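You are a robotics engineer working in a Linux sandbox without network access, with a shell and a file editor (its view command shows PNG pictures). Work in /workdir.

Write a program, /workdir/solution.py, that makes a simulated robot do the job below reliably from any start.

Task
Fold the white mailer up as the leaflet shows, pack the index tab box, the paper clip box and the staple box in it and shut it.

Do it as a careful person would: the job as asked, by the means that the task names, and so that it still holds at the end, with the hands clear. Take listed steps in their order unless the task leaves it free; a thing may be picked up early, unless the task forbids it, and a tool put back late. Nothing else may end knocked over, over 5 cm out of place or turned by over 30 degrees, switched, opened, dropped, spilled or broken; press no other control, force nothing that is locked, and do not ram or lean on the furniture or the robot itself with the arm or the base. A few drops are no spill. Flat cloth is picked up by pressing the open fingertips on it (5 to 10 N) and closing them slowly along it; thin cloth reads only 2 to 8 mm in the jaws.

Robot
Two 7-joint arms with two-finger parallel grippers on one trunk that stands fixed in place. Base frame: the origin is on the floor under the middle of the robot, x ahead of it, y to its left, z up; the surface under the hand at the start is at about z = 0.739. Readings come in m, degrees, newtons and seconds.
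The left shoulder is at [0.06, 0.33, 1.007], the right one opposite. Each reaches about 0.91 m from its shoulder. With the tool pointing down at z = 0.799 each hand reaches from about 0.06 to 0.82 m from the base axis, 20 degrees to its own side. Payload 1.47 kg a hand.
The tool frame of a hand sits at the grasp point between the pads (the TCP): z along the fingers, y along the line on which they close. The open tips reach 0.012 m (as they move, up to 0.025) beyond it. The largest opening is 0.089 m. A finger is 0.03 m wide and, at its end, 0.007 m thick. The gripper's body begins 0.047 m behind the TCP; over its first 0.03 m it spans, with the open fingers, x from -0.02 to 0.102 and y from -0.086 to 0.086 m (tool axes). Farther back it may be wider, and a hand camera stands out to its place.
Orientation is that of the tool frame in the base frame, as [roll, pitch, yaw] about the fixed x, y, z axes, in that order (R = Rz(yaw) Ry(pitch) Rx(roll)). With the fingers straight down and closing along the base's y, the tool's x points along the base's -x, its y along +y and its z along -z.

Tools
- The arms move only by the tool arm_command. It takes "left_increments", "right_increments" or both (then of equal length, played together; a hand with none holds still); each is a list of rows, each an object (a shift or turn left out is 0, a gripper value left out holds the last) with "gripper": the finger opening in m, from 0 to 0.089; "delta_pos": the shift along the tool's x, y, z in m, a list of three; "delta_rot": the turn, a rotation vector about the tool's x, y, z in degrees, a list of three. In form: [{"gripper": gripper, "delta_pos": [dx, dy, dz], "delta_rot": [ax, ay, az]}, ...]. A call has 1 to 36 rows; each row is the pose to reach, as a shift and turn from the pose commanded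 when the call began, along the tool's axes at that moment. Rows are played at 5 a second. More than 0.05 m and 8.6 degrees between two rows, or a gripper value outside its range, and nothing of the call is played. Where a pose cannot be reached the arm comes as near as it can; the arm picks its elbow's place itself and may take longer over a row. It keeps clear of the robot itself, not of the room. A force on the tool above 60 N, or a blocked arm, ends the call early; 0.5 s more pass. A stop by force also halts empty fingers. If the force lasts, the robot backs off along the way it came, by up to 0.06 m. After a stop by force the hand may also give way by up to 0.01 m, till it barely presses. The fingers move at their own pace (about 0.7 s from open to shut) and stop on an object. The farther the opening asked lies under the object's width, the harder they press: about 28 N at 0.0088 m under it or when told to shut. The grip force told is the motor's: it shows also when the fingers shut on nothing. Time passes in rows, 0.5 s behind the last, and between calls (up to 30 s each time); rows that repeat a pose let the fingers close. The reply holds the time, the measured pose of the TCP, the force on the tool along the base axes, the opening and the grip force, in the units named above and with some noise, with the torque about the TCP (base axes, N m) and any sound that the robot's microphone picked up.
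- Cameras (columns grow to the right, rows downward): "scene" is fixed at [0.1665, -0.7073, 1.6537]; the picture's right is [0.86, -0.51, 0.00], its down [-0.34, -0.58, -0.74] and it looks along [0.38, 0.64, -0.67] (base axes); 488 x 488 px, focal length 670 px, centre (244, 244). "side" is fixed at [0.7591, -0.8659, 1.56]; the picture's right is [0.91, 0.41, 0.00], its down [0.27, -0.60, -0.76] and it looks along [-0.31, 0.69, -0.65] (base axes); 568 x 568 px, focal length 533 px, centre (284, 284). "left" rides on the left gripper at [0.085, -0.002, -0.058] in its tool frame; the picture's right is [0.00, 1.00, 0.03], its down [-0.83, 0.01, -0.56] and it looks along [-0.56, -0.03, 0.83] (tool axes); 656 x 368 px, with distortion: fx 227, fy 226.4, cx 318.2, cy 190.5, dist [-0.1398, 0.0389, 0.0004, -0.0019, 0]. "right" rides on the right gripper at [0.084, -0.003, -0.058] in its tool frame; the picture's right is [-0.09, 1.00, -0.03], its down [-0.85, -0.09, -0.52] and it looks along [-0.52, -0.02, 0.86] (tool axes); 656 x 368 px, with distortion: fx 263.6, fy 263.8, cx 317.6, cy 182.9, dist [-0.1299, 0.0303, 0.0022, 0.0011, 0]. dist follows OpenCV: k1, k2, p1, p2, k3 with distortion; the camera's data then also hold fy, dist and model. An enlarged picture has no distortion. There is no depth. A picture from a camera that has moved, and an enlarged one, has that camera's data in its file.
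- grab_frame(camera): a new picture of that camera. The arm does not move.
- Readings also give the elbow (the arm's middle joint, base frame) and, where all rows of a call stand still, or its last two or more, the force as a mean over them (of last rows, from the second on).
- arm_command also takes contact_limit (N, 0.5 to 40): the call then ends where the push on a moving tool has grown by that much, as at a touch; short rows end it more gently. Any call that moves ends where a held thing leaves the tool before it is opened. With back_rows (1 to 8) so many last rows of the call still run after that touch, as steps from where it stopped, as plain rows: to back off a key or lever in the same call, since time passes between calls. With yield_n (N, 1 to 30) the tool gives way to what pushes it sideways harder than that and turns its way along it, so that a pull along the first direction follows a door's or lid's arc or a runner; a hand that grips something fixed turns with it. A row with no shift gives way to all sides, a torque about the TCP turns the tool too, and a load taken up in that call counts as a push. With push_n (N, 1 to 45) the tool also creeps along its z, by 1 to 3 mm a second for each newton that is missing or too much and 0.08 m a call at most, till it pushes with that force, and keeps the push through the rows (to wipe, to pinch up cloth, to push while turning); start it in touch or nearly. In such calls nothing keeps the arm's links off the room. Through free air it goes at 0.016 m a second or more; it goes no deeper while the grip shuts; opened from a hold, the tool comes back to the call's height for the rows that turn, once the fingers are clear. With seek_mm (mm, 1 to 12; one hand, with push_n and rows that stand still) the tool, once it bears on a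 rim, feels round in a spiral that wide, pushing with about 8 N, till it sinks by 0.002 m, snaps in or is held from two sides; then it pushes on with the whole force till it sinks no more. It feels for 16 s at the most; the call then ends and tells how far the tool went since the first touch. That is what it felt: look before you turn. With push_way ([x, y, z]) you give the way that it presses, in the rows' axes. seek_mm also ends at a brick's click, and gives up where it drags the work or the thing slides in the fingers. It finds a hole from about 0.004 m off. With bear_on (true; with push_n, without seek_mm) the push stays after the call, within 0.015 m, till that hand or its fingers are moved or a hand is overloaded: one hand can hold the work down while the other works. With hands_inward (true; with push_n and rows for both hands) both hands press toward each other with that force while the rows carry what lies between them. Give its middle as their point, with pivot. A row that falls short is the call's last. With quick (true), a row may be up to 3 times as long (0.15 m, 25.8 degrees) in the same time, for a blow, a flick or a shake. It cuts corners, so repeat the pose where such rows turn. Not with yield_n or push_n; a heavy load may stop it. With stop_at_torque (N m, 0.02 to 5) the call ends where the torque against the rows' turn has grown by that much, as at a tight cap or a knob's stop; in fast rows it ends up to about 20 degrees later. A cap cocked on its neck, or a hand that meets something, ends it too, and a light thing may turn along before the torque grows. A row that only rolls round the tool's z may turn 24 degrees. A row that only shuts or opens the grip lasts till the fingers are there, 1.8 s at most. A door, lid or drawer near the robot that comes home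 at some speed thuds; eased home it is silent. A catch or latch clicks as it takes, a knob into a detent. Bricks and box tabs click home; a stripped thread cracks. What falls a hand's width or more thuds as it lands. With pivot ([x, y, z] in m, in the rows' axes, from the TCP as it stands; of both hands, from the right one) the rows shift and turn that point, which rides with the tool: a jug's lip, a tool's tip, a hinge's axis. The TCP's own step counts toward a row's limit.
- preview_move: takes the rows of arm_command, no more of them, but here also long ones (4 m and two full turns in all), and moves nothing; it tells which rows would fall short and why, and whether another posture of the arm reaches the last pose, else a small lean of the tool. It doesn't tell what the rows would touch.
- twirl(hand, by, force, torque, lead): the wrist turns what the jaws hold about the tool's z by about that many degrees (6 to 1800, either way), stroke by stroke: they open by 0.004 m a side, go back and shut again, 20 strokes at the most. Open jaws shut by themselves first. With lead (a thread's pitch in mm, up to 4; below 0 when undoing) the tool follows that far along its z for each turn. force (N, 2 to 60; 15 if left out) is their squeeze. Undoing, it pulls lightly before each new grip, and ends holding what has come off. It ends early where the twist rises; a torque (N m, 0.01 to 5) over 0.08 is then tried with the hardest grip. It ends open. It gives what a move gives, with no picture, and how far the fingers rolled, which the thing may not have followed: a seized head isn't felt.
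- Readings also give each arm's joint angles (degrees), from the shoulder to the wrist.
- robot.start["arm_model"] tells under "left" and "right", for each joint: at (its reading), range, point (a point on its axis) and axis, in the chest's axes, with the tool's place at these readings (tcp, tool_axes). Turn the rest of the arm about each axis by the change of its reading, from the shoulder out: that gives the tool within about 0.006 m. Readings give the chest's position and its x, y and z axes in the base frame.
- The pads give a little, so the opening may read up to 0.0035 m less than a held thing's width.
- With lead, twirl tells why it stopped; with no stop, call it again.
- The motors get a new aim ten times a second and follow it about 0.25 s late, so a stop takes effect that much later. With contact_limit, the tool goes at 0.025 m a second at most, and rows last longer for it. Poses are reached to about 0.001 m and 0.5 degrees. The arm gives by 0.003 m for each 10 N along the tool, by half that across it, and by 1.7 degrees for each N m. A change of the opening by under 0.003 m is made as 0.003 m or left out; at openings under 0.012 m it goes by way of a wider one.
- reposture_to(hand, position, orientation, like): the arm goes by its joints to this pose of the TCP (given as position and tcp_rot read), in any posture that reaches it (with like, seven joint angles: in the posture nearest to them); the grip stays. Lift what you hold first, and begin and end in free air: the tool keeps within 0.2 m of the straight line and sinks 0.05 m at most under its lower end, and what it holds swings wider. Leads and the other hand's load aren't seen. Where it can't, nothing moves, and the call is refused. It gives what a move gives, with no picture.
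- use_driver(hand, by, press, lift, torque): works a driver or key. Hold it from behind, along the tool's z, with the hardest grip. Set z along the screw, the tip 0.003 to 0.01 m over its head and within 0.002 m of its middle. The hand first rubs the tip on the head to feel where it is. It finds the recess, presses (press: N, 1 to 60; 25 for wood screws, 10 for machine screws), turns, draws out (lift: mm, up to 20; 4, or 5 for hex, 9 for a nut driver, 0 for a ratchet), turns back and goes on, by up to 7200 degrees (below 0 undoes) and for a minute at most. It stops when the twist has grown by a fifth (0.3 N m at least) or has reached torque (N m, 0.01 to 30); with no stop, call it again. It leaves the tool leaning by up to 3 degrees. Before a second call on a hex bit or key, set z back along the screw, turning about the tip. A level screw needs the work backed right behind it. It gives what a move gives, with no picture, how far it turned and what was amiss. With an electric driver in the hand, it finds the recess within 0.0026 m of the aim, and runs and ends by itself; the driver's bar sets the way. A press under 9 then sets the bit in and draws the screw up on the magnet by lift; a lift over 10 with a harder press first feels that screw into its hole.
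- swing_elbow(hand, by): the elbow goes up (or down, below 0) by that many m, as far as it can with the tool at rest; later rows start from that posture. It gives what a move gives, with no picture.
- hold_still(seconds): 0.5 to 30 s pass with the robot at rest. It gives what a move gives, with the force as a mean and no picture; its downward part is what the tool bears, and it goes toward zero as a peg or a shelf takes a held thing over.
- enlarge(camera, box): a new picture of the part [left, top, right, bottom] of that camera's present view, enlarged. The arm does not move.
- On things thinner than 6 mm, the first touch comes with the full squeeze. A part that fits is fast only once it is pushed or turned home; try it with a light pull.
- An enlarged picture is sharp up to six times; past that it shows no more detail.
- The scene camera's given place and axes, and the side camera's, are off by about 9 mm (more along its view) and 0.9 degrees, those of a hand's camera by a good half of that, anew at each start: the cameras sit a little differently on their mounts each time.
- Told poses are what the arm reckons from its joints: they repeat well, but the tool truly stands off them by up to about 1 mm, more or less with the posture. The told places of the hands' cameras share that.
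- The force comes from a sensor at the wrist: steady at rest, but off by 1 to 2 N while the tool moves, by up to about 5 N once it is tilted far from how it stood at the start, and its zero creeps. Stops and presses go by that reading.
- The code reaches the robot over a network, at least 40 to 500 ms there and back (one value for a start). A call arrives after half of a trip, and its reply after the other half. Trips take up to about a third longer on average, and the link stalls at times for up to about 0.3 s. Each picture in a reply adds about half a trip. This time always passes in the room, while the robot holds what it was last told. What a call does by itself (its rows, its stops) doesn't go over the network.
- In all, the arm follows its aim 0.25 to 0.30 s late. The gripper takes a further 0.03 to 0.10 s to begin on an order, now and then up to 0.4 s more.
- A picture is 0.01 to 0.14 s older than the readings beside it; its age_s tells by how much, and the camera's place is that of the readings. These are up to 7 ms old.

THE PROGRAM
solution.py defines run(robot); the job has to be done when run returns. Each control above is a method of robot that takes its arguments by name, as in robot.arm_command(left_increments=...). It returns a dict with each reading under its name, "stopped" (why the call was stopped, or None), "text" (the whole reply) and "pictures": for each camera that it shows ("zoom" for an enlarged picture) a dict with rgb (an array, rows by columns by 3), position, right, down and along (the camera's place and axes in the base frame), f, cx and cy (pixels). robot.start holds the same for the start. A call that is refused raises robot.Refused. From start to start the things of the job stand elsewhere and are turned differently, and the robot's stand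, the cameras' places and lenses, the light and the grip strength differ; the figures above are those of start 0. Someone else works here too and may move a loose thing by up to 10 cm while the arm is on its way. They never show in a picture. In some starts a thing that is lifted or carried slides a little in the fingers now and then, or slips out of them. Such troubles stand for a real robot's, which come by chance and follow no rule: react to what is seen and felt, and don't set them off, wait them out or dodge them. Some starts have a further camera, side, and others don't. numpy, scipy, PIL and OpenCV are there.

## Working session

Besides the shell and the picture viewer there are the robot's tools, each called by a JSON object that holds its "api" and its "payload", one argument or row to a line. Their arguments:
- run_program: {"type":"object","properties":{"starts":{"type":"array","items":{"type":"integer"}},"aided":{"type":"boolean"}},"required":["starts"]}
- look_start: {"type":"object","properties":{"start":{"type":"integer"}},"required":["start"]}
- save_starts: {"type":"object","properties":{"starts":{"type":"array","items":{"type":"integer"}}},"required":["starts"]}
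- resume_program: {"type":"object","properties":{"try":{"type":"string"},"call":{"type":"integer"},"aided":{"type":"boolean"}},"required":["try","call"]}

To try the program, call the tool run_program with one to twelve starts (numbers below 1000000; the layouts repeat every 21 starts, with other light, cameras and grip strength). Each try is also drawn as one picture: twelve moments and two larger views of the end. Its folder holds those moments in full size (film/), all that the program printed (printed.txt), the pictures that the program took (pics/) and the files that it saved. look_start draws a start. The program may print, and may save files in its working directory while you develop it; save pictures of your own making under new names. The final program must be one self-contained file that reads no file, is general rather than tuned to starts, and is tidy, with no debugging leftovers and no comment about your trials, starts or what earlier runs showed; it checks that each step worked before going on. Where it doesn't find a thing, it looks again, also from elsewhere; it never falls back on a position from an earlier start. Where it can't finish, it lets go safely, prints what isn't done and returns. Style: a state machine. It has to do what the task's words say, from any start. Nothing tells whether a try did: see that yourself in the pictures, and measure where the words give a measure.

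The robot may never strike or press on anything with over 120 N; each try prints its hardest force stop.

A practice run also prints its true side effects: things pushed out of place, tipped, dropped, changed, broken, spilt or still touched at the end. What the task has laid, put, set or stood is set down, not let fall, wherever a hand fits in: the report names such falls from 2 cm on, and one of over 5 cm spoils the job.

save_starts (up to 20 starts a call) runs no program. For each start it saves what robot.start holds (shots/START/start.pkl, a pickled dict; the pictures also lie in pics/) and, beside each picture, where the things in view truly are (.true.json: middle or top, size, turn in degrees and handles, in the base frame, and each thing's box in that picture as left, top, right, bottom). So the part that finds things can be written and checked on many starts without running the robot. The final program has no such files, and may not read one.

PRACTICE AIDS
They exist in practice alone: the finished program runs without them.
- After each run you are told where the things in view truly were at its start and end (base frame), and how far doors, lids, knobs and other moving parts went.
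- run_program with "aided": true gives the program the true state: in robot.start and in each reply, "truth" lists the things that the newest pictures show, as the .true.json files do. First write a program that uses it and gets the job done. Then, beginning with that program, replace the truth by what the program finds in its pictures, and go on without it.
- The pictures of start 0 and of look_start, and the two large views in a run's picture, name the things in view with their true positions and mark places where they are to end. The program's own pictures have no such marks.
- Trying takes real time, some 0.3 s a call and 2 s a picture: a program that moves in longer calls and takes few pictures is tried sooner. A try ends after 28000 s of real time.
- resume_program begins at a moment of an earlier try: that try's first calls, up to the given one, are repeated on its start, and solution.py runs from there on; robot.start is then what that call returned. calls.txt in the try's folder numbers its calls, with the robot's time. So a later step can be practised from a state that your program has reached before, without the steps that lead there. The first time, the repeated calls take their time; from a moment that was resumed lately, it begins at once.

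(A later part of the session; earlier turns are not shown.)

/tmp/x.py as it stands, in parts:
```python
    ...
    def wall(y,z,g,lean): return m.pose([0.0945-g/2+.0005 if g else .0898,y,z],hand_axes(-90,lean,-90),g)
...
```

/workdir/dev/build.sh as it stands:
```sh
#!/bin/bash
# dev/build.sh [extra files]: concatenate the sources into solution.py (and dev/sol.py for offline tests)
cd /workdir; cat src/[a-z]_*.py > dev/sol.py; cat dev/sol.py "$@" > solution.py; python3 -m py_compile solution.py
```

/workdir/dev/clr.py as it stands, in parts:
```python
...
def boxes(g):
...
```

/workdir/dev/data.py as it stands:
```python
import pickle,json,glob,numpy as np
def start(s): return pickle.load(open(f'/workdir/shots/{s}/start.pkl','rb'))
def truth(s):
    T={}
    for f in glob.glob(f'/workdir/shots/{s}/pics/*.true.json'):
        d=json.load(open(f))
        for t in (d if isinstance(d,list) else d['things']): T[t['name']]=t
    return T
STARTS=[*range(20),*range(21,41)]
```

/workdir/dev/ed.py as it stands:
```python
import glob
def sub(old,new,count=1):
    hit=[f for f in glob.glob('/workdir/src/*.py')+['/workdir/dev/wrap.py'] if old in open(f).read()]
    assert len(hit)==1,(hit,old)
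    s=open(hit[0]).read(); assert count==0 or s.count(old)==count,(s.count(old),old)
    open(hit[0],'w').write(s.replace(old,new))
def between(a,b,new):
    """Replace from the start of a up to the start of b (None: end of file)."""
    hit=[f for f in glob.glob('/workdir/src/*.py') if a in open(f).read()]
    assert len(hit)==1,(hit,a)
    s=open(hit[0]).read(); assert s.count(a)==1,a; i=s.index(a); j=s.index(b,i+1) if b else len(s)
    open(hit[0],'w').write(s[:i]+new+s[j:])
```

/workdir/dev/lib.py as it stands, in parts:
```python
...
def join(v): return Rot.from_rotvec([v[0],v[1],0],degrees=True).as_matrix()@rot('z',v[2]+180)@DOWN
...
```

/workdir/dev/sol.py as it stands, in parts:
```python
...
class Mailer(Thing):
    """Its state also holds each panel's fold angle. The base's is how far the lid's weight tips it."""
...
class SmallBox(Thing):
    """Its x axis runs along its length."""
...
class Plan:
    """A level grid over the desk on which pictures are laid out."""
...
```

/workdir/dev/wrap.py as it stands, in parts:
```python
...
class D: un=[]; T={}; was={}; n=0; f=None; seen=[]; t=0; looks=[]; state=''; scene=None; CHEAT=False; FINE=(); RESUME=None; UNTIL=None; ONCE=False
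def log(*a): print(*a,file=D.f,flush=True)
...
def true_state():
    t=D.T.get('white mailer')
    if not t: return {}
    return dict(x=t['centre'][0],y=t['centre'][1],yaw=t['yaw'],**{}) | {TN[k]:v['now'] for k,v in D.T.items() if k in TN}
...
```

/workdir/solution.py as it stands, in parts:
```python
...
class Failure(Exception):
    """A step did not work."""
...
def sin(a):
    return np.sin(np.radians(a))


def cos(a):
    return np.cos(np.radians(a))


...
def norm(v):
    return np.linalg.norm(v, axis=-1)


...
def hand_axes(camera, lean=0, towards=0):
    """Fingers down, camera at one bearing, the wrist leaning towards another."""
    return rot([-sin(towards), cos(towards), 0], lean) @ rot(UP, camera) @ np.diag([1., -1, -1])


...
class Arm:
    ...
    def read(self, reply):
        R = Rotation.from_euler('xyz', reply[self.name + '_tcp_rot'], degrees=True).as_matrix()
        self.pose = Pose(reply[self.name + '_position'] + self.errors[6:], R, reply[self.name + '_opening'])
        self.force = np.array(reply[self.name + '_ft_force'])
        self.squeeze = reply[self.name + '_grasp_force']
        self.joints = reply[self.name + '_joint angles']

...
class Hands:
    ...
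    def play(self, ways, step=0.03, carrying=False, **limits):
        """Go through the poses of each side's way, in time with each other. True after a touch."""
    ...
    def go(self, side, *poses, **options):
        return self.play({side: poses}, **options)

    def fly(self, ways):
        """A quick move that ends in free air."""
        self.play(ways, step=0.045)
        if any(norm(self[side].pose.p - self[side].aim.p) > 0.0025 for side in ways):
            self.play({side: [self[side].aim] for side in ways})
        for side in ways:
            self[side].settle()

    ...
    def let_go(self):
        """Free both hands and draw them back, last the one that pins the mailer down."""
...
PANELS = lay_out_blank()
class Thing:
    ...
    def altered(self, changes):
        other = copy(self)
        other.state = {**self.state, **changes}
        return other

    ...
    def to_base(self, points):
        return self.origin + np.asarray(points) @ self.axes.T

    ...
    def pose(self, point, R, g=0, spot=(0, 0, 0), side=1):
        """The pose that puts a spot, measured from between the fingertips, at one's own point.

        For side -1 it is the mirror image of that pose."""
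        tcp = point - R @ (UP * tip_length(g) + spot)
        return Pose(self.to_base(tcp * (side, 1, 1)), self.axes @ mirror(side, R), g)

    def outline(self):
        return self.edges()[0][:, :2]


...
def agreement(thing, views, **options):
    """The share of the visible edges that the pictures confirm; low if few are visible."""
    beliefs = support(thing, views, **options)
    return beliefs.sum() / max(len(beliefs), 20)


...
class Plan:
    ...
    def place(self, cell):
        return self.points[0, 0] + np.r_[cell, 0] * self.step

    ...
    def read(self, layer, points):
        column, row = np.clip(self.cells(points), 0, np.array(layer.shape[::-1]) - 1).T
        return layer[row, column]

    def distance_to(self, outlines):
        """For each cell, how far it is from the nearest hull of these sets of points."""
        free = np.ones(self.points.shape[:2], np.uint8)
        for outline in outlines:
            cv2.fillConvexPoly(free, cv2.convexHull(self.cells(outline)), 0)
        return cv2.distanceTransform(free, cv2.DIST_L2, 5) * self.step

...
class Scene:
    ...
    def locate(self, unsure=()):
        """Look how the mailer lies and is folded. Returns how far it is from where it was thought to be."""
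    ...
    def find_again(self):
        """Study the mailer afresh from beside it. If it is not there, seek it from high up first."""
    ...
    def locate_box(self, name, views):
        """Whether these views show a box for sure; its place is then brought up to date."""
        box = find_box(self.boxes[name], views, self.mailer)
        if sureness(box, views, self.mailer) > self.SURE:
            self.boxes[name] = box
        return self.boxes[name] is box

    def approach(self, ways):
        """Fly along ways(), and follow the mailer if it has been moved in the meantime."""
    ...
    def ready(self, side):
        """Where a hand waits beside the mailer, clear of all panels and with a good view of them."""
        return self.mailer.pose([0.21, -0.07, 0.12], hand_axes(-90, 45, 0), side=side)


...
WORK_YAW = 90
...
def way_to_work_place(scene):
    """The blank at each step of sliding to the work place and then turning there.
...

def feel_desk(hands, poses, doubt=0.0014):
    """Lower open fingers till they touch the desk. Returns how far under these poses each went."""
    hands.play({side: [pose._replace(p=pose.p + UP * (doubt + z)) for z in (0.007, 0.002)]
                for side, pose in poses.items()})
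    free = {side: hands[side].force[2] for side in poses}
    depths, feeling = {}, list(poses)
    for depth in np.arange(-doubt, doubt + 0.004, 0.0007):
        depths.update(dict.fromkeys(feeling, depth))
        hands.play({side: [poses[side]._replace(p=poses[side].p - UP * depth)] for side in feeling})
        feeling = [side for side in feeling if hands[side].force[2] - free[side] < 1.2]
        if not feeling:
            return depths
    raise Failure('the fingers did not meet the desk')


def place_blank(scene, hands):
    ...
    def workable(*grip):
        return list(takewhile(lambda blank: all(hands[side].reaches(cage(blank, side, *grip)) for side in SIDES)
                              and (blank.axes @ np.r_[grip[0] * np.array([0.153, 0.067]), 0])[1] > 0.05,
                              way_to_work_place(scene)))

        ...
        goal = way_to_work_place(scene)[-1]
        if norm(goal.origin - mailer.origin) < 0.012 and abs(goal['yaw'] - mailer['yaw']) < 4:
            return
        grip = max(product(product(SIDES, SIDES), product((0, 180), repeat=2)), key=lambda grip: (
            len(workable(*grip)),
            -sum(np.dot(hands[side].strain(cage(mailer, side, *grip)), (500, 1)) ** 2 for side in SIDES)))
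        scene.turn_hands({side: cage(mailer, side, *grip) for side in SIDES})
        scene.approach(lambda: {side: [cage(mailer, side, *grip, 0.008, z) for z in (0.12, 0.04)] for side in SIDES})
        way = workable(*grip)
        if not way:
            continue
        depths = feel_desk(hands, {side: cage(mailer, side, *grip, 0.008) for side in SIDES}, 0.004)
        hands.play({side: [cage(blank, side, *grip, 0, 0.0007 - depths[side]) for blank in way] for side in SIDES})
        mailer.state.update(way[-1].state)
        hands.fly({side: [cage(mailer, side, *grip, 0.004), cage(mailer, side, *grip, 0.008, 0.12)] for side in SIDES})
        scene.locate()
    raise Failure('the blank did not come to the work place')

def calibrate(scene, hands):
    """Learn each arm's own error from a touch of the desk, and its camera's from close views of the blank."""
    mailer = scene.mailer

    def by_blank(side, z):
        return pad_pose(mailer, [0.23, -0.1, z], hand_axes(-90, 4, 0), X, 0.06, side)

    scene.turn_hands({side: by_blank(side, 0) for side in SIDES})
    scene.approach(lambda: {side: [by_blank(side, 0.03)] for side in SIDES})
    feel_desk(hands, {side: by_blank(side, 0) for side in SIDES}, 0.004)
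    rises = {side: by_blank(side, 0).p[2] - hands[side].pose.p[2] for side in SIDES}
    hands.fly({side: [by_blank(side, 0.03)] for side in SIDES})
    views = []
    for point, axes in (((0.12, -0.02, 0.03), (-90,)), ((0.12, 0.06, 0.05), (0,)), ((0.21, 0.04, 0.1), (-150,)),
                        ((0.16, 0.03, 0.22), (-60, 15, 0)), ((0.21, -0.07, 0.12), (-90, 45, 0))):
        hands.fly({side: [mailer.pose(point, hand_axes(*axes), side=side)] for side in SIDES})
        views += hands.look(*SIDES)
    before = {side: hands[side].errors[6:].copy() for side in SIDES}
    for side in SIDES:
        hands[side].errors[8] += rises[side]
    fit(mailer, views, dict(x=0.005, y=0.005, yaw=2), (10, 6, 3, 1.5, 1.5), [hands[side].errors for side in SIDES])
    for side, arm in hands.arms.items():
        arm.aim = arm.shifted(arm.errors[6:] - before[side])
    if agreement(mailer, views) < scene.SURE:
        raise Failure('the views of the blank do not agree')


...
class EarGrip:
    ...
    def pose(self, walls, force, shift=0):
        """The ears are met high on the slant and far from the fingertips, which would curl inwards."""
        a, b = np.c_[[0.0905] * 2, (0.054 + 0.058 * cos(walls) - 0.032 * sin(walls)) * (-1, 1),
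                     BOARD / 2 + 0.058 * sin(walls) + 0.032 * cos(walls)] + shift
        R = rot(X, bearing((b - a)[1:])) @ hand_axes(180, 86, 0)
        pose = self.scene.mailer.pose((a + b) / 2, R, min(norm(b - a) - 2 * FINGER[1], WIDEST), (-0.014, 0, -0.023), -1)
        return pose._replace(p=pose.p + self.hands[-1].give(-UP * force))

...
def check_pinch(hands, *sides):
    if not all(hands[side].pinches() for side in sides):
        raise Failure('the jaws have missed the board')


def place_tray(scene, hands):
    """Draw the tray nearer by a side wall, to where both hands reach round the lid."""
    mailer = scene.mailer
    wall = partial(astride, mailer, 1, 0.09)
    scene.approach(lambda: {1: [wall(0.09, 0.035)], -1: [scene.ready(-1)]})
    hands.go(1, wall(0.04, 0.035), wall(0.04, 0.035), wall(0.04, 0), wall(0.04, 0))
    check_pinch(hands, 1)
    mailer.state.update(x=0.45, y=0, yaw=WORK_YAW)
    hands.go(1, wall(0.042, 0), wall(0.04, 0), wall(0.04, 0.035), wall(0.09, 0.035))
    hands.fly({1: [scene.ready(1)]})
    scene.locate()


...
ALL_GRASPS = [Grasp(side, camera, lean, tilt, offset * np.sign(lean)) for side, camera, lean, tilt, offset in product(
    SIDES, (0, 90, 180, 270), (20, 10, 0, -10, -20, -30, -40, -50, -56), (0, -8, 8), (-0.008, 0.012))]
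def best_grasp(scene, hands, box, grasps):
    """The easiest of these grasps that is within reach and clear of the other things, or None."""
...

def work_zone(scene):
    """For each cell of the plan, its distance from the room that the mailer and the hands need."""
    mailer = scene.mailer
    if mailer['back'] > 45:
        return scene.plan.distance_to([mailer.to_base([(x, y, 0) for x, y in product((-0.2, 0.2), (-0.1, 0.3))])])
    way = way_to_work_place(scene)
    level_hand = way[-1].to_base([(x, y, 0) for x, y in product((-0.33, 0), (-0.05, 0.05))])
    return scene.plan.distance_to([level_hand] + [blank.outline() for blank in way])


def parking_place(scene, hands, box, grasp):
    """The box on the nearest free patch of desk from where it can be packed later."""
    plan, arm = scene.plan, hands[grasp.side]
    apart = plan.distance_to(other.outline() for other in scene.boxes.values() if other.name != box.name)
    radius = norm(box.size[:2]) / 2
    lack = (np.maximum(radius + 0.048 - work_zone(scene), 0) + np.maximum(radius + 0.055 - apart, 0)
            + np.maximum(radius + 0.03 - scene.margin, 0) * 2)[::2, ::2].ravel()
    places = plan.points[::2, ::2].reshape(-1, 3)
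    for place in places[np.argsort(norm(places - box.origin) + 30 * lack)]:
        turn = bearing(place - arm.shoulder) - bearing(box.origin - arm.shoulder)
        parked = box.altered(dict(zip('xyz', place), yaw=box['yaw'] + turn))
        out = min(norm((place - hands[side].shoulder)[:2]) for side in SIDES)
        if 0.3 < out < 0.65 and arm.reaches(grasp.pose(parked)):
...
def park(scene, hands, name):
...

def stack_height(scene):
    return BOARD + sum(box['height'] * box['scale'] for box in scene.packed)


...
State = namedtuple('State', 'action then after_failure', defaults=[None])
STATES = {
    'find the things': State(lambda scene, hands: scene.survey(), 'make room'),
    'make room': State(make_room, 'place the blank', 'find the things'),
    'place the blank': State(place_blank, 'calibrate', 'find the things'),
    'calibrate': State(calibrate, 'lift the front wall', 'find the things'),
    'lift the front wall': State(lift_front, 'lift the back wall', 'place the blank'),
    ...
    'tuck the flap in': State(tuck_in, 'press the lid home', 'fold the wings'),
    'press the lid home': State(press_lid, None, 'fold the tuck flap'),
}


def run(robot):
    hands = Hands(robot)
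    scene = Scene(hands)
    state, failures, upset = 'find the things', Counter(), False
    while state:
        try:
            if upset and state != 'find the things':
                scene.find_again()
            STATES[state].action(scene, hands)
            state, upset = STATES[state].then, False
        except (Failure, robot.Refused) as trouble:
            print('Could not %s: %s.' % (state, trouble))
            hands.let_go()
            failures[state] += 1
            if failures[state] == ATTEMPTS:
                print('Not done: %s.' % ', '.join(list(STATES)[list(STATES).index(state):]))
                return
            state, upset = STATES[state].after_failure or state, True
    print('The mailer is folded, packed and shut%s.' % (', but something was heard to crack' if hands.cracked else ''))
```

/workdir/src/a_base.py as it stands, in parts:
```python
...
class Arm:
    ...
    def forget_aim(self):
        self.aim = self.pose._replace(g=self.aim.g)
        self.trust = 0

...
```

```bash
cd /workdir && cat > /tmp/t.py <<'EOF'
import pickle,glob,numpy as np
for st in ['lift the front wall','fold the back wall','fold the first ears','fold the other ears','lock the first side','lock the other side','place the tray']:
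    A=[]
    for f in glob.glob('/workdir/runs/1[01][0892]_*/state_%s.pkl'%st):
        m=pickle.load(open(f,'rb'))['mailer']; A.append([m['x']*1000,m['y']*1000,m['yaw']%360])
    A=np.array(A); print(st,len(A),A.min(0).round(),np.median(A,0).round(),A.max(0).round())
EOF
dev/py /tmp/t.py; cat dev/vt.py | head -40
```

```text
lift the front wall 34 [518. -41.  87.] [531. -10.  90.] [569.  -9.  93.]
fold the back wall 34 [520. -11.  87.] [533.  -9.  89.] [542.  -6.  93.]
fold the first ears 33 [516. -12.  86.] [530.  -9.  88.] [541.  -5.  92.]
fold the other ears 33 [517. -12.  86.] [533.  -9.  89.] [541.  -4.  92.]
lock the first side 33 [517. -12.  86.] [533.  -9.  89.] [546.  -5.  93.]
lock the other side 32 [516. -13.  83.] [533.  -9.  88.] [545.  13.  92.]
place the tray 32 [513.  -9.  81.] [529.  -6.  85.] [542.  19.  90.]
import pickle,time,sys
sys.path.insert(0,'/workdir/dev')
from sol import *
from data import truth,start,STARTS
np.set_printoptions(precision=2,suppress=True,linewidth=170)
def survey(s):
    M={1:np.zeros(9),-1:np.zeros(9)}
    return M,[View(p,M[side],[Pose(*h) for h in H]) for side,(p,H) in pickle.load(open(f'/workdir/runs/058_start{s}/views.pkl','rb'))]
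def draw(view,things,k=1,**o):
    a=view.picture['rgb']; im=cv2.resize((255*np.clip(a/np.percentile(a,99.5),0,1)**0.8).astype(np.uint8),None,fx=k,fy=k,interpolation=cv2.INTER_CUBIC)
    for th in things:
        for t in trace(th,[view],**o):
            b=belief(t.profile(1)[1].max(1))
            for (u,v),w in zip((t.pixels+.5)*k-.5,b): cv2.circle(im,(int(u*8),int(v*8)),9,(0,255,0) if w>.5 else (255,0,0),-1,cv2.LINE_AA,3)
    return im
def sheet(ims,cols=2,f='/tmp/m.png'):
    ims=list(ims); cols=min(cols,len(ims))
    while len(ims)%cols: ims.append(ims[0]*0)
    cv2.imwrite(f,np.vstack([np.hstack(ims[i:i+cols]) for i in range(0,len(ims),cols)])[:,:,::-1])
_L={}
def looks(run):
    if run not in _L: _L[run]=pickle.load(open(f'/workdir/runs/{run}/looks.pkl','rb'))
    return _L[run]
def get(run,i):
    L=looks(run)[i]; V=[View({**p,'rgb':cv2.imdecode(p['rgb'],1)},np.r_[m,0,0,0][:9],[Pose(*h) for h in H]) for p,m,H in L['views']]
    m=Mailer(0,0,0,0).altered(L['prior'] or {})
    return V,m,m.altered(L['true']),L
```

```bash
cd /workdir && cat > /tmp/t.py <<'EOF'
import pickle,glob,numpy as np
for f in glob.glob('/workdir/runs/1[01][0892]_*/state_lift the front wall.pkl'):
    m=pickle.load(open(f,'rb'))['mailer']
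    if m['x']>.55 or m['y']<-.02: print(f,m['x'],m['y'],m['yaw'])
EOF
dev/py /tmp/t.py; f=$(dev/py /tmp/t.py | head -1 | cut -d/ -f4); sed -n '/^== calibrate/,/^== lift the back/p' runs/$f/log.txt | cut -c1-170 | grep -v feel_desk | head -50
```

```text
/workdir/runs/109_start224/state_lift the front wall.pkl 0.5691338160924315 -0.04116842496782601 91.15275604795006
== calibrate call 119 t=171 0.8 -1.3 12.0 0.6 -0.0 0.2 0.3 0.3 0.0 | -2.0 0.3 -1.0 -0.3 -0.3 -0.0 -0.3 -0.3 0.0 |
#120 t=173 rise L(141.4 -46.8 158.3) F(-1 0 0) o60.0 R(-137.9 65.1 158.4) F(0 0 0) o58.7  |
#121 t=175 turn_hands L(298.5 -50.8 159.5) F(-1 0 -0) o60.0 R(-215.7 66.6 159.0) F(1 0 0) o58.7  |
#122 t=178 unwind L(298.0 -102.1 158.8) F(-1 -0 0) o60.0  |
#123 t=179 unwind L(296.9 -101.8 160.5) F(-1 -0 0) o60.0  |
#124 t=182 unwind R(-219.2 -100.0 159.7) F(0 -0 0) o58.7  |
#125 t=183 unwind R(-219.3 -99.6 158.1) F(0 0 0) o58.7  |
#126 t=185 approach L(200.9 -100.1 31.5) F(-1 -0 -0) o60.0 R(-199.9 -99.3 31.9) F(0 -0 0) o58.7  |
  look14 0.93 err(0.9 -0.4 0.5) 
#136 t=193 calibrate L(200.3 -99.9 31.4) F(-0 0 -0) o60.0 R(-199.6 -98.6 32.1) F(0 -0 0) o58.7  |
#137 t=195 calibrate L(120.3 -20.6 30.5) F(-1 -0 0) R(-119.6 -20.2 30.9) F(0 -0 0)  |
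#140 t=199 calibrate L(119.8 60.2 49.9) F(-0 -0 -0) R(-119.6 60.1 49.6) F(0 -0 0)  |
#143 t=204 calibrate L(209.9 39.8 99.9) F(-0 -0 -0) R(-210.1 40.0 100.5) F(0 -0 0)  |
#146 t=208 calibrate L(160.2 29.8 220.3) F(-0 1 -0) R(-159.5 30.3 220.4) F(0 0 0)  |
#149 t=210 calibrate L(210.0 -70.2 119.5) F(-1 1 -0) R(-211.1 -70.0 119.0) F(0 -0 0)  |
== lift the front wall call 151 t=210 0.1 -1.6 12.1 0.5 0.1 0.1 -0.1 1.0 -1.1 | -2.9 1.7 -2.3 -0.3 -0.3 0.0 0.1 -1.0 -1.4 |
#152 t=212 rise L(211.2 -68.1 162.1) F(-1 1 -0) R(-210.7 -71.5 161.9) F(1 -0 -0)  |
#153 t=214 turn_hands L(281.7 -69.4 163.6) F(-2 1 -0) R(-212.0 -71.2 162.8) F(1 -0 0)  |
#154 t=216 unwind L(281.8 -71.5 162.7) F(-1 1 0)  |
#155 t=217 unwind L(283.1 -71.2 162.7) F(-2 1 0)  |
#156 t=220 unwind R(-220.8 -92.0 155.7) F(1 -0 1)  |
#157 t=222 unwind R(-221.3 -92.5 159.3) F(0 -0 0) o60.0  |
#158 t=224 approach L(0.2 27.8 25.9) F(-1 1 -0) R(-39.7 -96.1 82.8) F(0 -0 1) o60.0  |
  look20 0.93 err(1.0 0.2 0.2) 
#161 t=226 hold_down L(-0.6 29.3 4.9) F(-2 1 0)  |
#162 t=228 bear_down L(-0.0 29.3 3.8) F(-4 1 38)  |
#163 t=230 approach R(-40.1 -96.0 27.2) F(0 0 1) o60.0  |
  look21 0.92 err(1.3 0.6 0.1) 
#172 t=236 pry R(-39.2 -87.6 1.8) F(0 -3 3) o61.2/2  |
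#173 t=237 pry R(-39.4 -86.0 1.5) F(0 -11 1) o62.9/6  |
#174 t=238 pry R(-39.7 -85.5 1.6) F(0 -11 1) o63.3/6  |
#175 t=240 pry R(-40.3 -84.7 2.9) F(1 -11 0) o63.3/6  | y=-42
#176 t=241 pry R(-40.3 -83.0 15.3) F(0 -12 -0) o63.3/6  | front=12
#177 t=242 pry R(-40.5 -79.5 24.8) F(-0 -12 1) o63.3/6  | front=21
#178 t=244 pry R(-40.7 -63.0 49.2) F(1 -9 5) o62.9/5  | front=48
#179 t=246 pry R(-39.5 -97.0 55.5) F(0 -0 0) o60.0  | front=20
#180 t=247 pry_wall R(-39.7 -94.2 100.5) F(0 0 0) o60.0  |
  look22 0.91 err(0.7 1.2 0.4) 
  check front=21/20
== lift the back wall call 182 t=247
```

```bash
cd /workdir && cat > /tmp/e.py <<'EOF'
from ed import *
# the work zone moves next to the work place
sub('''def work_zone(scene):
    """For each cell of the plan, its distance from the room that the mailer and the hands need."""
    mailer = scene.mailer
    if mailer['back'] > 45:
        return scene.plan.distance_to([mailer.to_base([(x, y, 0) for x, y in product((-0.2, 0.2), (-0.1, 0.3))])])
    way = way_to_work_place(scene)
    level_hand = way[-1].to_base([(x, y, 0) for x, y in product((-0.33, 0), (-0.05, 0.05))])
    return scene.plan.distance_to([level_hand] + [blank.outline() for blank in way])


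''','')
sub('''def feel_desk(hands, poses, doubt=0.0014):''','''def work_zone(scene):
    """For each cell of the plan, its distance from the room that the mailer and the hands need."""
    mailer = scene.mailer
    if ('inner', -1) in mailer.locked:
        return scene.plan.distance_to([mailer.to_base([(x, y, 0) for x, y in product((-0.2, 0.2), (-0.1, 0.3))])])
    way = [blank.altered(dict.fromkeys(PANELS, 0)) for blank in way_to_work_place(scene)]
    level_hand = way[-1].to_base([(x, y, 0) for x, y in product((-0.33, 0), (-0.05, 0.05))])
    return scene.plan.distance_to([level_hand] + [blank.outline() for blank in way])


def intruders(scene):
    """The names of the boxes that the latest views show in the work zone."""
    zone, names = work_zone(scene), []
    for name, known in scene.boxes.items():
        if scene.locate_box(name, scene.views) and scene.plan.read(zone, scene.boxes[name].outline()).min() < 0.005:
            names.append(name)
        else:
            scene.boxes[name] = known
    return names


def feel_desk(hands, poses, doubt=0.0014):''')
sub('''        way = workable(*grip)
        if not way:''','''        if intruders(scene):
            raise Failure('a box has come into the way')
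        way = workable(*grip)
        if not way:''')
sub('''    if agreement(mailer, views) < scene.SURE:
        raise Failure('the views of the blank do not agree')''','''    scene.views = views[-4:]
    if agreement(mailer, views) < scene.SURE:
        raise Failure('the views of the blank do not agree')''')
sub('''def place_tray(scene, hands):
    """Draw the tray nearer by a side wall, to where both hands reach round the lid."""
    mailer = scene.mailer
    wall = partial(astride, mailer, 1, 0.09)
    scene.approach(lambda: {1: [wall(0.09, 0.035)], -1: [scene.ready(-1)]})
    hands.go(1, wall(0.04, 0.035), wall(0.04, 0.035), wall(0.04, 0), wall(0.04, 0))
    check_pinch(hands, 1)
    mailer.state.update(x=0.45, y=0, yaw=WORK_YAW)
    hands.go(1, wall(0.042, 0), wall(0.04, 0), wall(0.04, 0.035), wall(0.09, 0.035))
    hands.fly({1: [scene.ready(1)]})
    scene.locate()
''','''def draw_mailer(scene, hands, wall, place):
    """Pinch a wall with the left hand and slide the mailer to a place. wall(z, g): the jaws across that wall."""
    scene.approach(lambda: {1: [wall(0.09, 0.035)], -1: [scene.ready(-1)]})
    hands.go(1, wall(0.04, 0.035), wall(0.04, 0.035), wall(0.04, 0), wall(0.04, 0))
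    check_pinch(hands, 1)
    scene.mailer.state.update(place)
    hands.play({1: [wall(0.042, 0), wall(0.04, 0), wall(0.04, 0.035), wall(0.09, 0.035)], -1: [scene.ready(-1)]})
    hands.fly({1: [scene.ready(1)]})
    scene.locate()


def astride_front(mailer, z, g):
    front = mailer['front']
    return mailer.pose([0.05, -0.054 - z * cos(front), z * sin(front)], hand_axes(180, 90 - front, -90), g)


def has_strayed(scene):
    """Whether the mailer, with its long walls up, is well off the work place."""
    mailer, goal = scene.mailer, way_to_work_place(scene)[-1]
    return mailer['front'] > 45 and (norm(goal.origin - mailer.origin) > 0.035 or abs(goal['yaw'] - mailer['yaw']) > 12)


def place_tray(scene, hands):
    """Draw the tray nearer by a side wall, to where both hands reach round the lid."""
    draw_mailer(scene, hands, partial(astride, scene.mailer, 1, 0.09), dict(x=0.45, y=0, yaw=WORK_YAW))
''')
sub('''def stack_height(scene):''','''def keep_order(scene, hands):
    """Between two folds: put aside a box that has come into the way, and draw a strayed mailer back."""
    names = intruders(scene)
    if names or has_strayed(scene):
        hands.let_go()
        for name in names:
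            if best_grasp(scene, hands, scene.boxes[name], ALL_GRASPS):
                park(scene, hands, name)
        scene.find_again()
    if has_strayed(scene):
        draw_mailer(scene, hands, partial(astride_front, scene.mailer), way_to_work_place(scene)[-1].state)


def stack_height(scene):''')
sub('''    'press the lid home': State(press_lid, None, 'fold the tuck flap'),
}
''','''    'press the lid home': State(press_lid, None, 'fold the tuck flap'),
}
ORDER = list(STATES)
FOLDING = ORDER[ORDER.index('lift the front wall'):ORDER.index('place the tray')]
''')
sub('''            STATES[state].action(scene, hands)
''','''            if state in FOLDING:
                keep_order(scene, hands)
            STATES[state].action(scene, hands)
''')
sub("', '.join(list(STATES)[list(STATES).index(state):])","', '.join(ORDER[ORDER.index(state):])")
EOF
dev/py /tmp/e.py; dev/build.sh; awk 'length>120' solution.py; grep -n "reposture" runs/114_start311/calls.txt | awk '{printf "%s ", $1" "$2}'
```

```text
1:1 4.2 3:3 10.1 17:17 39.9 46:46 90.0 48:48 93.2 66:66 125.4 68:68 130.1 95:95 166.7 97:97 169.4 120:120 197.1 122:122 200.2 153:153 240.9 155:155 245.6 254:254 447.8 256:256 450.4 341:341 595.9 343:343 599.9 426:426 762.4 428:428 765.4 476:476 856.7 478:478 859.1 506:506 927.0 508:508 929.8 536:536 995.8 538:538 999.5 566:566 1067.3 568:568 1070.8 
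```

```bash
cd /workdir; cat > /tmp/exp.py <<'EOF'
_intr,_stray=intruders,has_strayed
def intruders(scene):
    old=dict(scene.boxes); names=_intr(scene); log('  INTRUDERS',names,D.state)
    if D.state in('lock the first side','lock the other side') and ('inner',1) in scene.mailer.locked: return names
    scene.boxes=old; return []
def has_strayed(scene): return ('inner',1) in scene.mailer.locked and _stray(scene)
EOF
dev/build.sh dev/wrap.py /tmp/exp.py
```

```text
(no output)
```

{"api": "run_program", "payload": {
  "starts": [311],
  "aided": true
}}

```text
start 311: the program ran to its end; ended at 964 s after 543 calls; force stops 0; side effects: none; picture: runs/115_start311/film.png
truly, at the start (base frame, m): white mailer middle [0.504, -0.1, 0.74], turned 166.0 degrees; index tab box middle [0.686, -0.351, 0.747], turned -90.0 degrees; white mailer inside top [0.503, -0.104, 0.741], turned 166.0 degrees; paper clip box middle [0.576, 0.343, 0.747], turned -55.0 degrees; staple box middle [0.801, -0.145, 0.746], turned 131.0 degrees; white mailer left lid wing middle [0.567, -0.292, 0.74], turned to 0.0 degrees (shut 90.0, open 0.0); white mailer lid middle [0.464, -0.267, 0.74], turned to -0.0 degrees (shut 90.0, open 0.0); white mailer left back ear middle [0.595, -0.21, 0.74], turned to 0.0 degrees (shut 90.0, open 0.0); white mailer back wall middle [0.484, -0.185, 0.74], turned to -0.0 degrees (shut 90.0, open 0.0); white mailer tuck flap middle [0.445, -0.346, 0.74], turned to -0.0 degrees (shut 90.0, open 0.0); white mailer right front ear middle [0.414, 0.009, 0.74], turned to -0.0 degrees (shut 90.0, open 0.0); white mailer left outer wall middle [0.627, -0.13, 0.74], turned to -0.0 degrees (shut 90.0, open 0.0); white mailer front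 wall middle [0.525, -0.017, 0.74], turned to 0.0 degrees (shut 90.0, open 0.0); white mailer right lid wing middle [0.361, -0.242, 0.74], turned to 0.0 degrees (shut 90.0, open 0.0); white mailer left wall top middle [0.662, -0.139, 0.74], turned to 0.0 degrees (shut 90.0, open 0.0); white mailer right back ear middle [0.374, -0.156, 0.74], turned to 0.0 degrees (shut 90.0, open 0.0)
truly, at the end (base frame, m): white mailer middle [0.439, -0.002, 0.74], turned 89.0 degrees; index tab box middle [0.438, -0.003, 0.75], turned 179.0 degrees; white mailer inside top [0.435, -0.002, 0.741], turned 89.0 degrees; paper clip box middle [0.435, -0.003, 0.767], turned -2.0 degrees; staple box middle [0.435, -0.003, 0.783], turned -2.0 degrees; white mailer left wall top middle [0.437, -0.093, 0.805], turned to 93.8 degrees (shut 90.0, open 0.0); white mailer right wall top middle [0.44, 0.088, 0.805], turned to 93.0 degrees (shut 90.0, open 0.0); white mailer left front ear middle [0.468, -0.093, 0.771], turned to 89.5 degrees (shut 90.0, open 0.0); white mailer right front ear middle [0.471, 0.087, 0.771], turned to 89.5 degrees (shut 90.0, open 0.0); white mailer left outer wall middle [0.437, -0.096, 0.773], turned to 89.6 degrees (shut 90.0, open 0.0); white mailer right outer wall middle [0.44, 0.091, 0.773], turned to 89.6 degrees (shut 90.0, open 0.0); white mailer left inner wall middle [0.437, -0.089, 0.772], turned to 85.7 degrees (shut 90.0, open 0.0); white mailer left lid wing middle [0.436, -0.085, 0.779], turned to 88.9 degrees (shut 90.0, open 0.0); white mailer right inner wall middle [0.44, 0.084, 0.773], turned to 86.4 degrees (shut 90.0, open 0.0); white mailer right lid wing middle [0.439, 0.08, 0.779], turned to 89.1 degrees (shut 90.0, open 0.0); white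 mailer left back ear middle [0.408, -0.092, 0.771], turned to 89.5 degrees (shut 90.0, open 0.0)
truly, parts that move: white mailer left lid wing turns from 90 (shut) to 0 (open) degrees: 0 at the start, 0 to 97.5 on the way, 88.9 at the end; white mailer lid turns from 90 (shut) to 0 (open) degrees: -0 at the start, -8.3 to 91.4 on the way, 91.4 at the end; white mailer left back ear turns from 90 (shut) to 0 (open) degrees: 0 at the start, -19.6 to 169.3 on the way, 89.5 at the end; white mailer back wall turns from 90 (shut) to 0 (open) degrees: -0 at the start, -0 to 144.9 on the way, 91.2 at the end; white mailer tuck flap turns from 90 (shut) to 0 (open) degrees: -0 at the start, -1.7 to 110 on the way, 88.2 at the end; white mailer right front ear turns from 90 (shut) to 0 (open) degrees: -0 at the start, -17.7 to 172 on the way, 89.5 at the end; white mailer left outer wall turns from 90 (shut) to 0 (open) degrees: -0 at the start, -0.1 to 90.5 on the way, 89.6 at the end; white mailer front wall turns from 90 (shut) to 0 (open) degrees: 0 at the start, 0 to 144.5 on the way, 89.2 at the end
The mailer is folded, packed and shut.
```

```bash
cd /workdir && grep -E "INTRUDERS|^==|ind\(" runs/115_start311/log.txt | cut -c1-170 | head -60
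```

```text
== find the things call 0 t=0
#1 t=4 unwind L(485.5 250.3 1069.1) F(-0 0 -0) o88.9  | x=504 y=-100 yaw=166 ind(686 -351 747 y-90 t0) pap(576 343 747 y-55 t0) sta(801 -145 746 y131 t0)
== make room call 15 t=25
#38 t=75 park R(-255.2 350.4 41.3) F(-0 -0 -0) o69.8/2  | ind(771 -322 747 y-92 t0) sta(679 -499 780 y102 t0)
== place the blank call 44 t=84
  INTRUDERS [] place the blank
  INTRUDERS [] place the blank
== calibrate call 85 t=151 -9.1 -0.9 6.4 0.4 -0.4 0.5 0.2 0.3 0.0 | -2.3 2.0 1.3 -0.0 0.1 0.1 -0.2 -0.4 0.0 |
  INTRUDERS [] calibrate
== lift the front wall call 119 t=197 -9.5 -1.8 7.6 0.2 -0.2 0.3 0.1 0.8 -0.4 | -2.3 3.4 1.2 0.1 0.0 0.3 -0.1 -0.8 -0.8 |
  INTRUDERS [] lift the front wall
== lift the back wall call 149 t=242
  INTRUDERS [] lift the back wall
== fold the back wall call 179 t=287
  INTRUDERS [] fold the back wall
== fold the front wall call 194 t=329
  INTRUDERS [] fold the front wall
== fold the first ears call 202 t=358
  INTRUDERS [] fold the first ears
== fold the other ears call 221 t=390
  INTRUDERS [] fold the other ears
== lock the first side call 247 t=438
  INTRUDERS [] lock the first side
== lock the other side call 306 t=539
== place the tray call 360 t=640
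== pack the index tab box call 368 t=653
#404 t=718 pick_up R(-309.7 -321.8 39.8) F(-0 -1 -1) o52.3/2  | ind(771 -322 781 y-92 t0)
#405 t=722 lower_into_tray R(-0.1 -131.6 82.4) F(-1 -0 -2) o52.3/2  | ind(570 0 823 y-180 t0)
#406 t=723 lower_into_tray R(-0.3 -14.2 82.8) F(-1 -1 -0) o52.3/2  | ind(452 0 824 y-180 t0)
#409 t=726 lower_into_tray R(-0.1 -13.5 78.9) F(-1 -1 -1) o52.3/2  | ind(451 -1 820 y-180 t0)
#410 t=730 lower_into_tray R(-0.1 -10.4 15.7) F(-0 -1 -1) o52.3/3  | ind(448 -1 757 y-180 t0)
#412 t=733 set_down R(0.0 -10.6 8.0) F(-0 -1 -1) o51.9/2 stopped in row 8 (right hand): TOUCH | ind(448 -1 750 y180 t0)
== pack the paper clip box call 418 t=739
== pack the staple box call 456 t=805
== fold the wings call 493 t=869
#506 t=898 fold_wings L(78.3 -16.6 91.5) F(3 1 -0) o2.7/25 R(-78.7 -16.5 91.9) F(-2 -1 3) o2.7/25  | lid=41 ind(445 -1 750 y180 t1) pap(443 -1 767 y0 t1)
== fold the tuck flap call 506 t=898
#511 t=908 fold_tuck R(-56.7 -36.8 168.7) F(1 -0 -0) o3.1/26  | ind(442 -3 751 y178 t1) pap(440 -3 768 y-2 t1) sta(440 -3 784 y-2 t1)
#512 t=911 off_wing L(160.8 -42.6 121.3) F(1 -0 0) o16.0  | lid=39 tuck=1 w+=88 ind(444 -3 750 y179 t0) pap(442 -4 767 y-1 t0)
#514 t=917 fold_tuck L(9.8 -9.3 141.1) F(0 0 1) o85.0  | y=-3 ind(446 -3 750 y179 t0) pap(444 -4 767 y-2 t0)
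#515 t=921 fold_tuck L(9.9 -15.1 120.1) F(1 0 -0) o70.6 R(-57.4 -42.7 125.8) F(1 -0 -1) o3.1/25  | x=443 lid=42 tuck=78 ind(442 -3 750 y179 t0) pap(439 -3 767 y-1 t0) sta
#519 t=926 fold_tuck R(-118.1 -14.0 101.7) F(-0 0 -0) o14.0  | x=440 lid=44 tuck=70 ind(439 -3 750 y179 t0) pap(437 -3 767 y-2 t0) sta(436 -3 783 y-2 t0)
== tuck the flap in call 519 t=926
== press the lid home call 535 t=947
== END
== time 963 real 1152 cpu 94
```

```bash
cd /workdir && cat > /tmp/exp.py <<'EOF'
_run2=run
_keep=keep_order
def keep_order(scene,hands):
    if not D.RESUME: _keep(scene,hands)
def _first(scene,hands):
    name=D.FROM; D.scene=scene; D.state=name
    S=pickle.load(open('/workdir/runs/115_start311/state_%s.pkl'%name,'rb'))
    scene.mailer=Mailer(0,0,0,0).altered(S['mailer']).altered(true_state()); scene.mailer.locked=S['locked']
    scene.boxes={k:SmallBox(k,0,0,0,0).altered(v) for k,v in S['boxes'].items()}
    scene.plan=Plan(scene.mailer['z'],0.005); scene.margin=S['margin']
    for side,(mount,aim,on) in S['arms'].items(): hands[side].errors[:]=mount; hands[side].read(hands.robot.start); hands[side].forget_aim(); hands[side].trust=1
    scene.find_again()
def run(robot):
    t=robot.start['time']; D.FROM='lift the front wall' if t<300 else 'fold the first ears' if t<500 else 'lock the other side'
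    D.UNTIL={'lift the front wall':'fold the back wall','fold the first ears':'lock the other side','lock the other side':'pack the paper clip box'}[D.FROM]
    STATES['find the things']=State(_first,D.FROM)
    _run2(robot)
EOF
dev/build.sh dev/wrap.py /tmp/exp.py; sed -n '146,153p;246,254p;419,426p' runs/114_start311/calls.txt | tr '\n' ';'
```

```text
146 232.2 s grab_frame;147 232.7 s grab_frame;148 235.8 s arm_command;149 236.1 s grab_frame;150 236.6 s grab_frame;151 238.3 s arm_command;152 239.5 s arm_command;153 240.9 s reposture_to;246 419.7 s arm_command;247 421.3 s arm_command;248 421.6 s grab_frame;249 422.1 s grab_frame;250 437.3 s arm_command;251 441.6 s arm_command;252 444.1 s arm_command;253 445.5 s arm_command;254 447.8 s reposture_to;419 747.8 s arm_command;420 748.1 s grab_frame;421 748.6 s grab_frame;422 753.3 s arm_command;423 757.2 s arm_command;424 758.9 s arm_command;425 760.4 s arm_command;426 762.4 s reposture_to;
```

{"api": "resume_program", "payload": {
  "try": "114_start311",
  "call": 424,
  "aided": true
}}

```text
start 311: the program ran to its end; ended at 1450 s after 334 calls; force stops 0; side effects: kit cards was dropped, not set down; index tab box was let fall 8 cm into its place; picture: runs/116_start311/film.png
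truly, at the start (base frame, m): white mailer middle [0.504, -0.1, 0.74], turned 166.0 degrees; index tab box middle [0.686, -0.351, 0.747], turned -90.0 degrees; white mailer inside top [0.503, -0.104, 0.741], turned 166.0 degrees; paper clip box middle [0.576, 0.343, 0.747], turned -55.0 degrees; staple box middle [0.801, -0.145, 0.746], turned 131.0 degrees; white mailer left lid wing middle [0.567, -0.292, 0.74], turned to 0.0 degrees (shut 90.0, open 0.0); white mailer lid middle [0.464, -0.267, 0.74], turned to -0.0 degrees (shut 90.0, open 0.0); white mailer left back ear middle [0.595, -0.21, 0.74], turned to 0.0 degrees (shut 90.0, open 0.0); white mailer back wall middle [0.484, -0.185, 0.74], turned to -0.0 degrees (shut 90.0, open 0.0); white mailer tuck flap middle [0.445, -0.346, 0.74], turned to -0.0 degrees (shut 90.0, open 0.0); white mailer right front ear middle [0.414, 0.009, 0.74], turned to -0.0 degrees (shut 90.0, open 0.0); white mailer left outer wall middle [0.627, -0.13, 0.74], turned to -0.0 degrees (shut 90.0, open 0.0); white mailer front wall middle [0.525, -0.017, 0.74], turned to 0.0 degrees (shut 90.0, open 0.0); white mailer right lid wing middle [0.361, -0.242, 0.74], turned to 0.0 degrees (shut 90.0, open 0.0); white mailer left wall top middle [0.662, -0.139, 0.74], turned to 0.0 degrees (shut 90.0, open 0.0); white mailer right back ear middle [0.374, -0.156, 0.74], turned to 0.0 degrees (shut 90.0, open 0.0)
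truly, at the end (base frame, m): white mailer middle [0.521, 0.137, 0.74], turned -175.0 degrees; index tab box middle [0.455, 0.001, 0.747], turned 1.0 degrees; white mailer inside top [0.522, 0.133, 0.741], turned -175.0 degrees; paper clip box middle [0.576, 0.343, 0.747], turned -55.0 degrees; staple box middle [0.68, -0.5, 0.746], turned 102.0 degrees; mailer leaflet middle [0.807, 0.355, 0.871], turned -85.0 degrees; white mailer left lid wing middle [0.631, 0.096, 0.857], turned to 1.3 degrees (shut 90.0, open 0.0); white mailer tuck flap middle [0.525, 0.09, 0.938], turned to -1.1 degrees (shut 90.0, open 0.0); white mailer left front ear middle [0.609, 0.175, 0.771], turned to 89.5 degrees (shut 90.0, open 0.0); white mailer front wall middle [0.517, 0.191, 0.772], turned to 89.5 degrees (shut 90.0, open 0.0); white mailer lid middle [0.525, 0.087, 0.857], turned to 1.8 degrees (shut 90.0, open 0.0); white mailer left wall top middle [0.611, 0.144, 0.805], turned to 93.6 degrees (shut 90.0, open 0.0); white mailer left outer wall middle [0.615, 0.145, 0.773], turned to 89.6 degrees (shut 90.0, open 0.0); white mailer left inner wall middle [0.608, 0.144, 0.773], turned to 85.7 degrees (shut 90.0, open 0.0); white mailer back wall middle [0.526, 0.084, 0.773], turned to 91.0 degrees (shut 90.0, open 0.0); white mailer left back ear middle [0.614, 0.115, 0.771], turned to 89.5 degrees (shut 90.0, open 0.0)
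truly, parts that move: white mailer left lid wing turns from 90 (shut) to 0 (open) degrees: 0 at the start, -6.8 to 4.4 on the way, 1.3 at the end; white mailer lid turns from 90 (shut) to 0 (open) degrees: -0 at the start, -8.7 to 23.5 on the way, 1.8 at the end; white mailer left back ear turns from 90 (shut) to 0 (open) degrees: 0 at the start, -20.7 to 170.1 on the way, 89.5 at the end; white mailer back wall turns from 90 (shut) to 0 (open) degrees: -0 at the start, -0 to 145.3 on the way, 91 at the end; white mailer tuck flap turns from 90 (shut) to 0 (open) degrees: -0 at the start, -1.8 to -0 on the way, -1.1 at the end; white mailer right front ear turns from 90 (shut) to 0 (open) degrees: -0 at the start, -18.1 to 172 on the way, 89.5 at the end; white mailer left outer wall turns from 90 (shut) to 0 (open) degrees: -0 at the start, -0.1 to 90.5 on the way, 89.6 at the end; white mailer front wall turns from 90 (shut) to 0 (open) degrees: 0 at the start, 0 to 144.7 on the way, 89.5 at the end
Could not pack the index tab box: the mailer is not seen as it should be.
Could not pack the index tab box: the mailer is not seen as it should be.
Could not pack the index tab box: the mailer is not seen as it should be.
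Could not pack the index tab box: the mailer is not seen as it should be.
Could not pack the index tab box: the mailer is not seen as it should be.
Could not pack the index tab box: the mailer is not seen as it should be.
Not done: pack the index tab box, pack the paper clip box, pack the staple box, fold the wings, fold the tuck flap, tuck the flap in, press the lid home.
```

```bash
cd /workdir && grep -vE "pick_up|feel_desk" runs/116_start311/log.txt | cut -c1-200 | awk '/^== lock the other/{f=1} f&&n++<42' ; echo ...; sed -n '/^== place the tray/,/FAILURE/p' runs/116_start311/log.txt | grep -v pick_up | cut -c1-220
```

```text
== lock the other side call 28 t=814
#29 t=818 approach L(93.7 -14.2 84.1) F(-0 -0 -0)  |
  look4 0.83 err(-1.3 -0.1 0.4) 
#32 t=821 hold_wall L(87.7 -14.5 74.3) F(-0 -0 -0)  |
#33 t=823 hold_wall L(89.7 -13.7 68.7) F(0 1 28)  |
#34 t=826 spread_ears R(-114.1 -0.1 28.7) F(0 0 -0) o10.1  |
#35 t=831 spread_ears R(-150.1 -0.2 68.5) F(0 0 -0) o20.3  | fe-=93
#36 t=834 push_lid_back R(-0.1 4.3 209.1) F(-0 -0 -0)  | front=88
#37 t=836 push_lid_back R(-0.3 80.0 209.9) F(-0 -1 -1)  | tuck=-2 lid=-9 back=87
#38 t=842 wait  |
#39 t=847 push_lid_back R(-210.2 -69.9 119.8) F(-0 0 -0)  | lid=-1
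  look5 0.83 err(0.2 0.4 -0.2) fe-=82/93 be-=90/71
  check lid=-4/-1
#42 t=851 approach R(-209.4 -24.8 23.3) F(-1 -1 -1) o60.1  |
  look6 0.77 err(0.6 1.4 -0.2) be-=89/71
#50 t=860 pry R(-202.3 -25.5 1.8) F(-5 -1 2) o61.2/3  | be-=92
#51 t=861 pry R(-201.6 -25.1 2.0) F(-9 -2 2) o62.0/4  |
#52 t=862 pry R(-201.6 -25.0 2.0) F(-10 -2 1) o62.0/4  |
#53 t=864 pry R(-201.6 -24.4 2.6) F(-9 -1 -0) o61.6/4  |
#54 t=865 pry R(-199.7 -24.5 18.0) F(-9 -1 1) o61.6/4  | i-=7 r-=7
#55 t=866 pry R(-195.5 -24.7 29.4) F(-8 -1 2) o61.6/5  | i-=12 r-=12
#56 t=868 pry R(-172.5 -24.5 57.9) F(-6 0 4) o61.2/3  | i-=44
#57 t=870 pry R(-213.2 -25.3 60.2) F(-0 -0 -0) o60.1  | i-=19 r-=1
  look7 0.76 err(0.4 1.1 -0.3) 
  check i-=20/19
#60 t=875 raise_side R(-270.6 -13.2 30.5) F(-1 0 -0)  |
#61 t=878 raise_side R(-167.7 -13.7 95.7) F(-1 -1 -1)  | i-=34 r-=9 o-=37
#62 t=883 raise_side R(-71.9 -14.3 119.9) F(-1 -0 -0)  | i-=31 o-=86 ind(461 -128 747 y135 t0)
#63 t=886 raise_side R(-94.6 -14.2 91.3) F(-1 0 -0)  | i-=24 r-=4
  look8 0.84 err(0.3 -0.3 -0.2) r-=9/4
  check o-=85/87
#66 t=889 fold_rim R(-81.8 -15.0 79.5) F(-6 2 4)  | i-=35 r-=29 o-=90
#67 t=891 fold_rim R(-70.1 -15.7 63.3) F(-2 3 7)  | i-=27 r-=94
#68 t=894 fold_rim R(-180.2 -14.8 62.5) F(-0 -0 -0)  | i-=20 r-=47 o-=50
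#69 t=896 roll_side R(-202.6 -14.5 46.6) F(-1 0 -0) o55.4  |
#70 t=900 roll_side R(-67.3 -14.1 50.3) F(-4 2 2) o55.8/2  | i-=28 r-=78 o-=90
#71 t=901 roll_side R(-72.4 -15.6 35.2) F(-2 -1 3) o44.9/1  | i-=34 r-=96
#72 t=902 roll_side R(-83.2 -16.0 24.5) F(-5 1 5) o24.2/23  | i-=64
#73 t=905 pinch_side R(-80.2 -12.4 9.0) F(0 -0 1) o34.3  | be-=89 fe-=89 i-=60 r-=98
#74 t=906 pinch_side R(-91.5 -12.3 8.7) F(-2 1 2) o9.4/28  | i-=107 r-=73
#75 t=908 pinch_side R(-90.3 -12.1 8.6) F(-1 -0 0) o13.3  | i-=100 r-=79
#76 t=910 pinch_side R(-82.4 -12.4 82.5) F(-0 -0 -0) o50.3  |
...
== place the tray call 82 t=920
#83 t=923 approach L(90.2 -11.9 89.6) F(0 -0 -0) o34.7 R(-208.9 -70.3 119.3) F(-0 -0 -0)  | back=89
  look10 0.85 err(-0.2 1.4 -0.1) 
#86 t=927 draw_mailer L(89.6 -11.7 39.2) F(1 -0 0) o9.7/28  |
#87 t=931 draw_mailer L(89.9 -11.8 90.3) F(0 0 -0) o34.3 R(-210.2 -70.5 119.9) F(0 -0 0)  | x=450 y=0 yaw=90 ind(342 -95 747 y157 t0)
#88 t=933 draw_mailer L(209.0 -70.4 120.8) F(0 -0 0)  |
  look11 0.85 err(-0.6 0.8 -0.0) 
== pack the index tab box call 90 t=933
#91 t=936 rise L(209.4 -70.0 263.0) F(0 -0 -0) R(-211.6 -70.5 262.9) F(0 -0 -0)  |
#92 t=938 reach_for L(419.3 69.1 238.1) F(1 -0 0)  |
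#93 t=941 unwind R(-363.2 -216.1 284.7) F(0 -1 -1)  |
#94 t=942 unwind R(-363.8 -216.4 291.1) F(-0 -1 -1) o73.3  |
#95 t=944 reach_for R(-364.8 -236.2 60.2) F(-0 -0 -0) o73.3  |
  box12 index True 0.74 332 -86 738 err(-10.0 9.4) 4.3 size -8.5 -4.5 -1.0
#97 t=947 rise L(419.4 69.0 255.8) F(1 0 -0) R(-364.8 -235.6 262.5) F(-0 -1 0) o73.3  |
#98 t=948 reach_for L(418.6 69.6 237.0) F(0 0 0)  |
#99 t=953 unwind R(-82.3 129.2 291.4) F(-1 -1 -0) o73.3  |
#100 t=955 unwind R(-82.5 129.2 290.3) F(-1 -0 -0) o69.0  |
#101 t=957 reach_for R(-81.6 129.3 60.0) F(-1 -1 -0) o69.0  |
  box13 index True 0.84 342 -96 738 err(0.5 -1.1) -0.6 size 0.4 0.5 -1.0
#103 t=959 reach_for R(-91.7 118.5 61.1) F(-0 -0 -1) o74.1  |
  box14 index True 0.82 342 -96 738 err(0.4 -1.2) -0.7 size 0.5 0.5 -1.0
#105 t=961 reach_for R(-91.8 118.1 33.4) F(-0 -1 -0) o74.1  |
#106 t=963 reach_for R(-92.0 118.1 11.0) F(-1 -1 -0) o74.1  |
  box15 index True 0.85 343 -96 738 err(0.8 -1.3) -0.5 size 0.5 0.5 -1.0
#124 t=996 lower_into_tray R(-0.8 -131.9 83.8) F(-0 -1 -1) o52.3/2  | x=543 y=117 yaw=-165 lid=2 back=91 ind(570 1 824 y0 t0)
#125 t=998 lower_into_tray R(-0.3 -15.5 84.2) F(-1 -0 -1) o52.3/2  | x=523 y=132 yaw=-173 ind(453 1 825 y-1 t0)
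  LOOK16 FAILED
!! FAILURE pack the index tab box : the mailer is not seen as it should be
```

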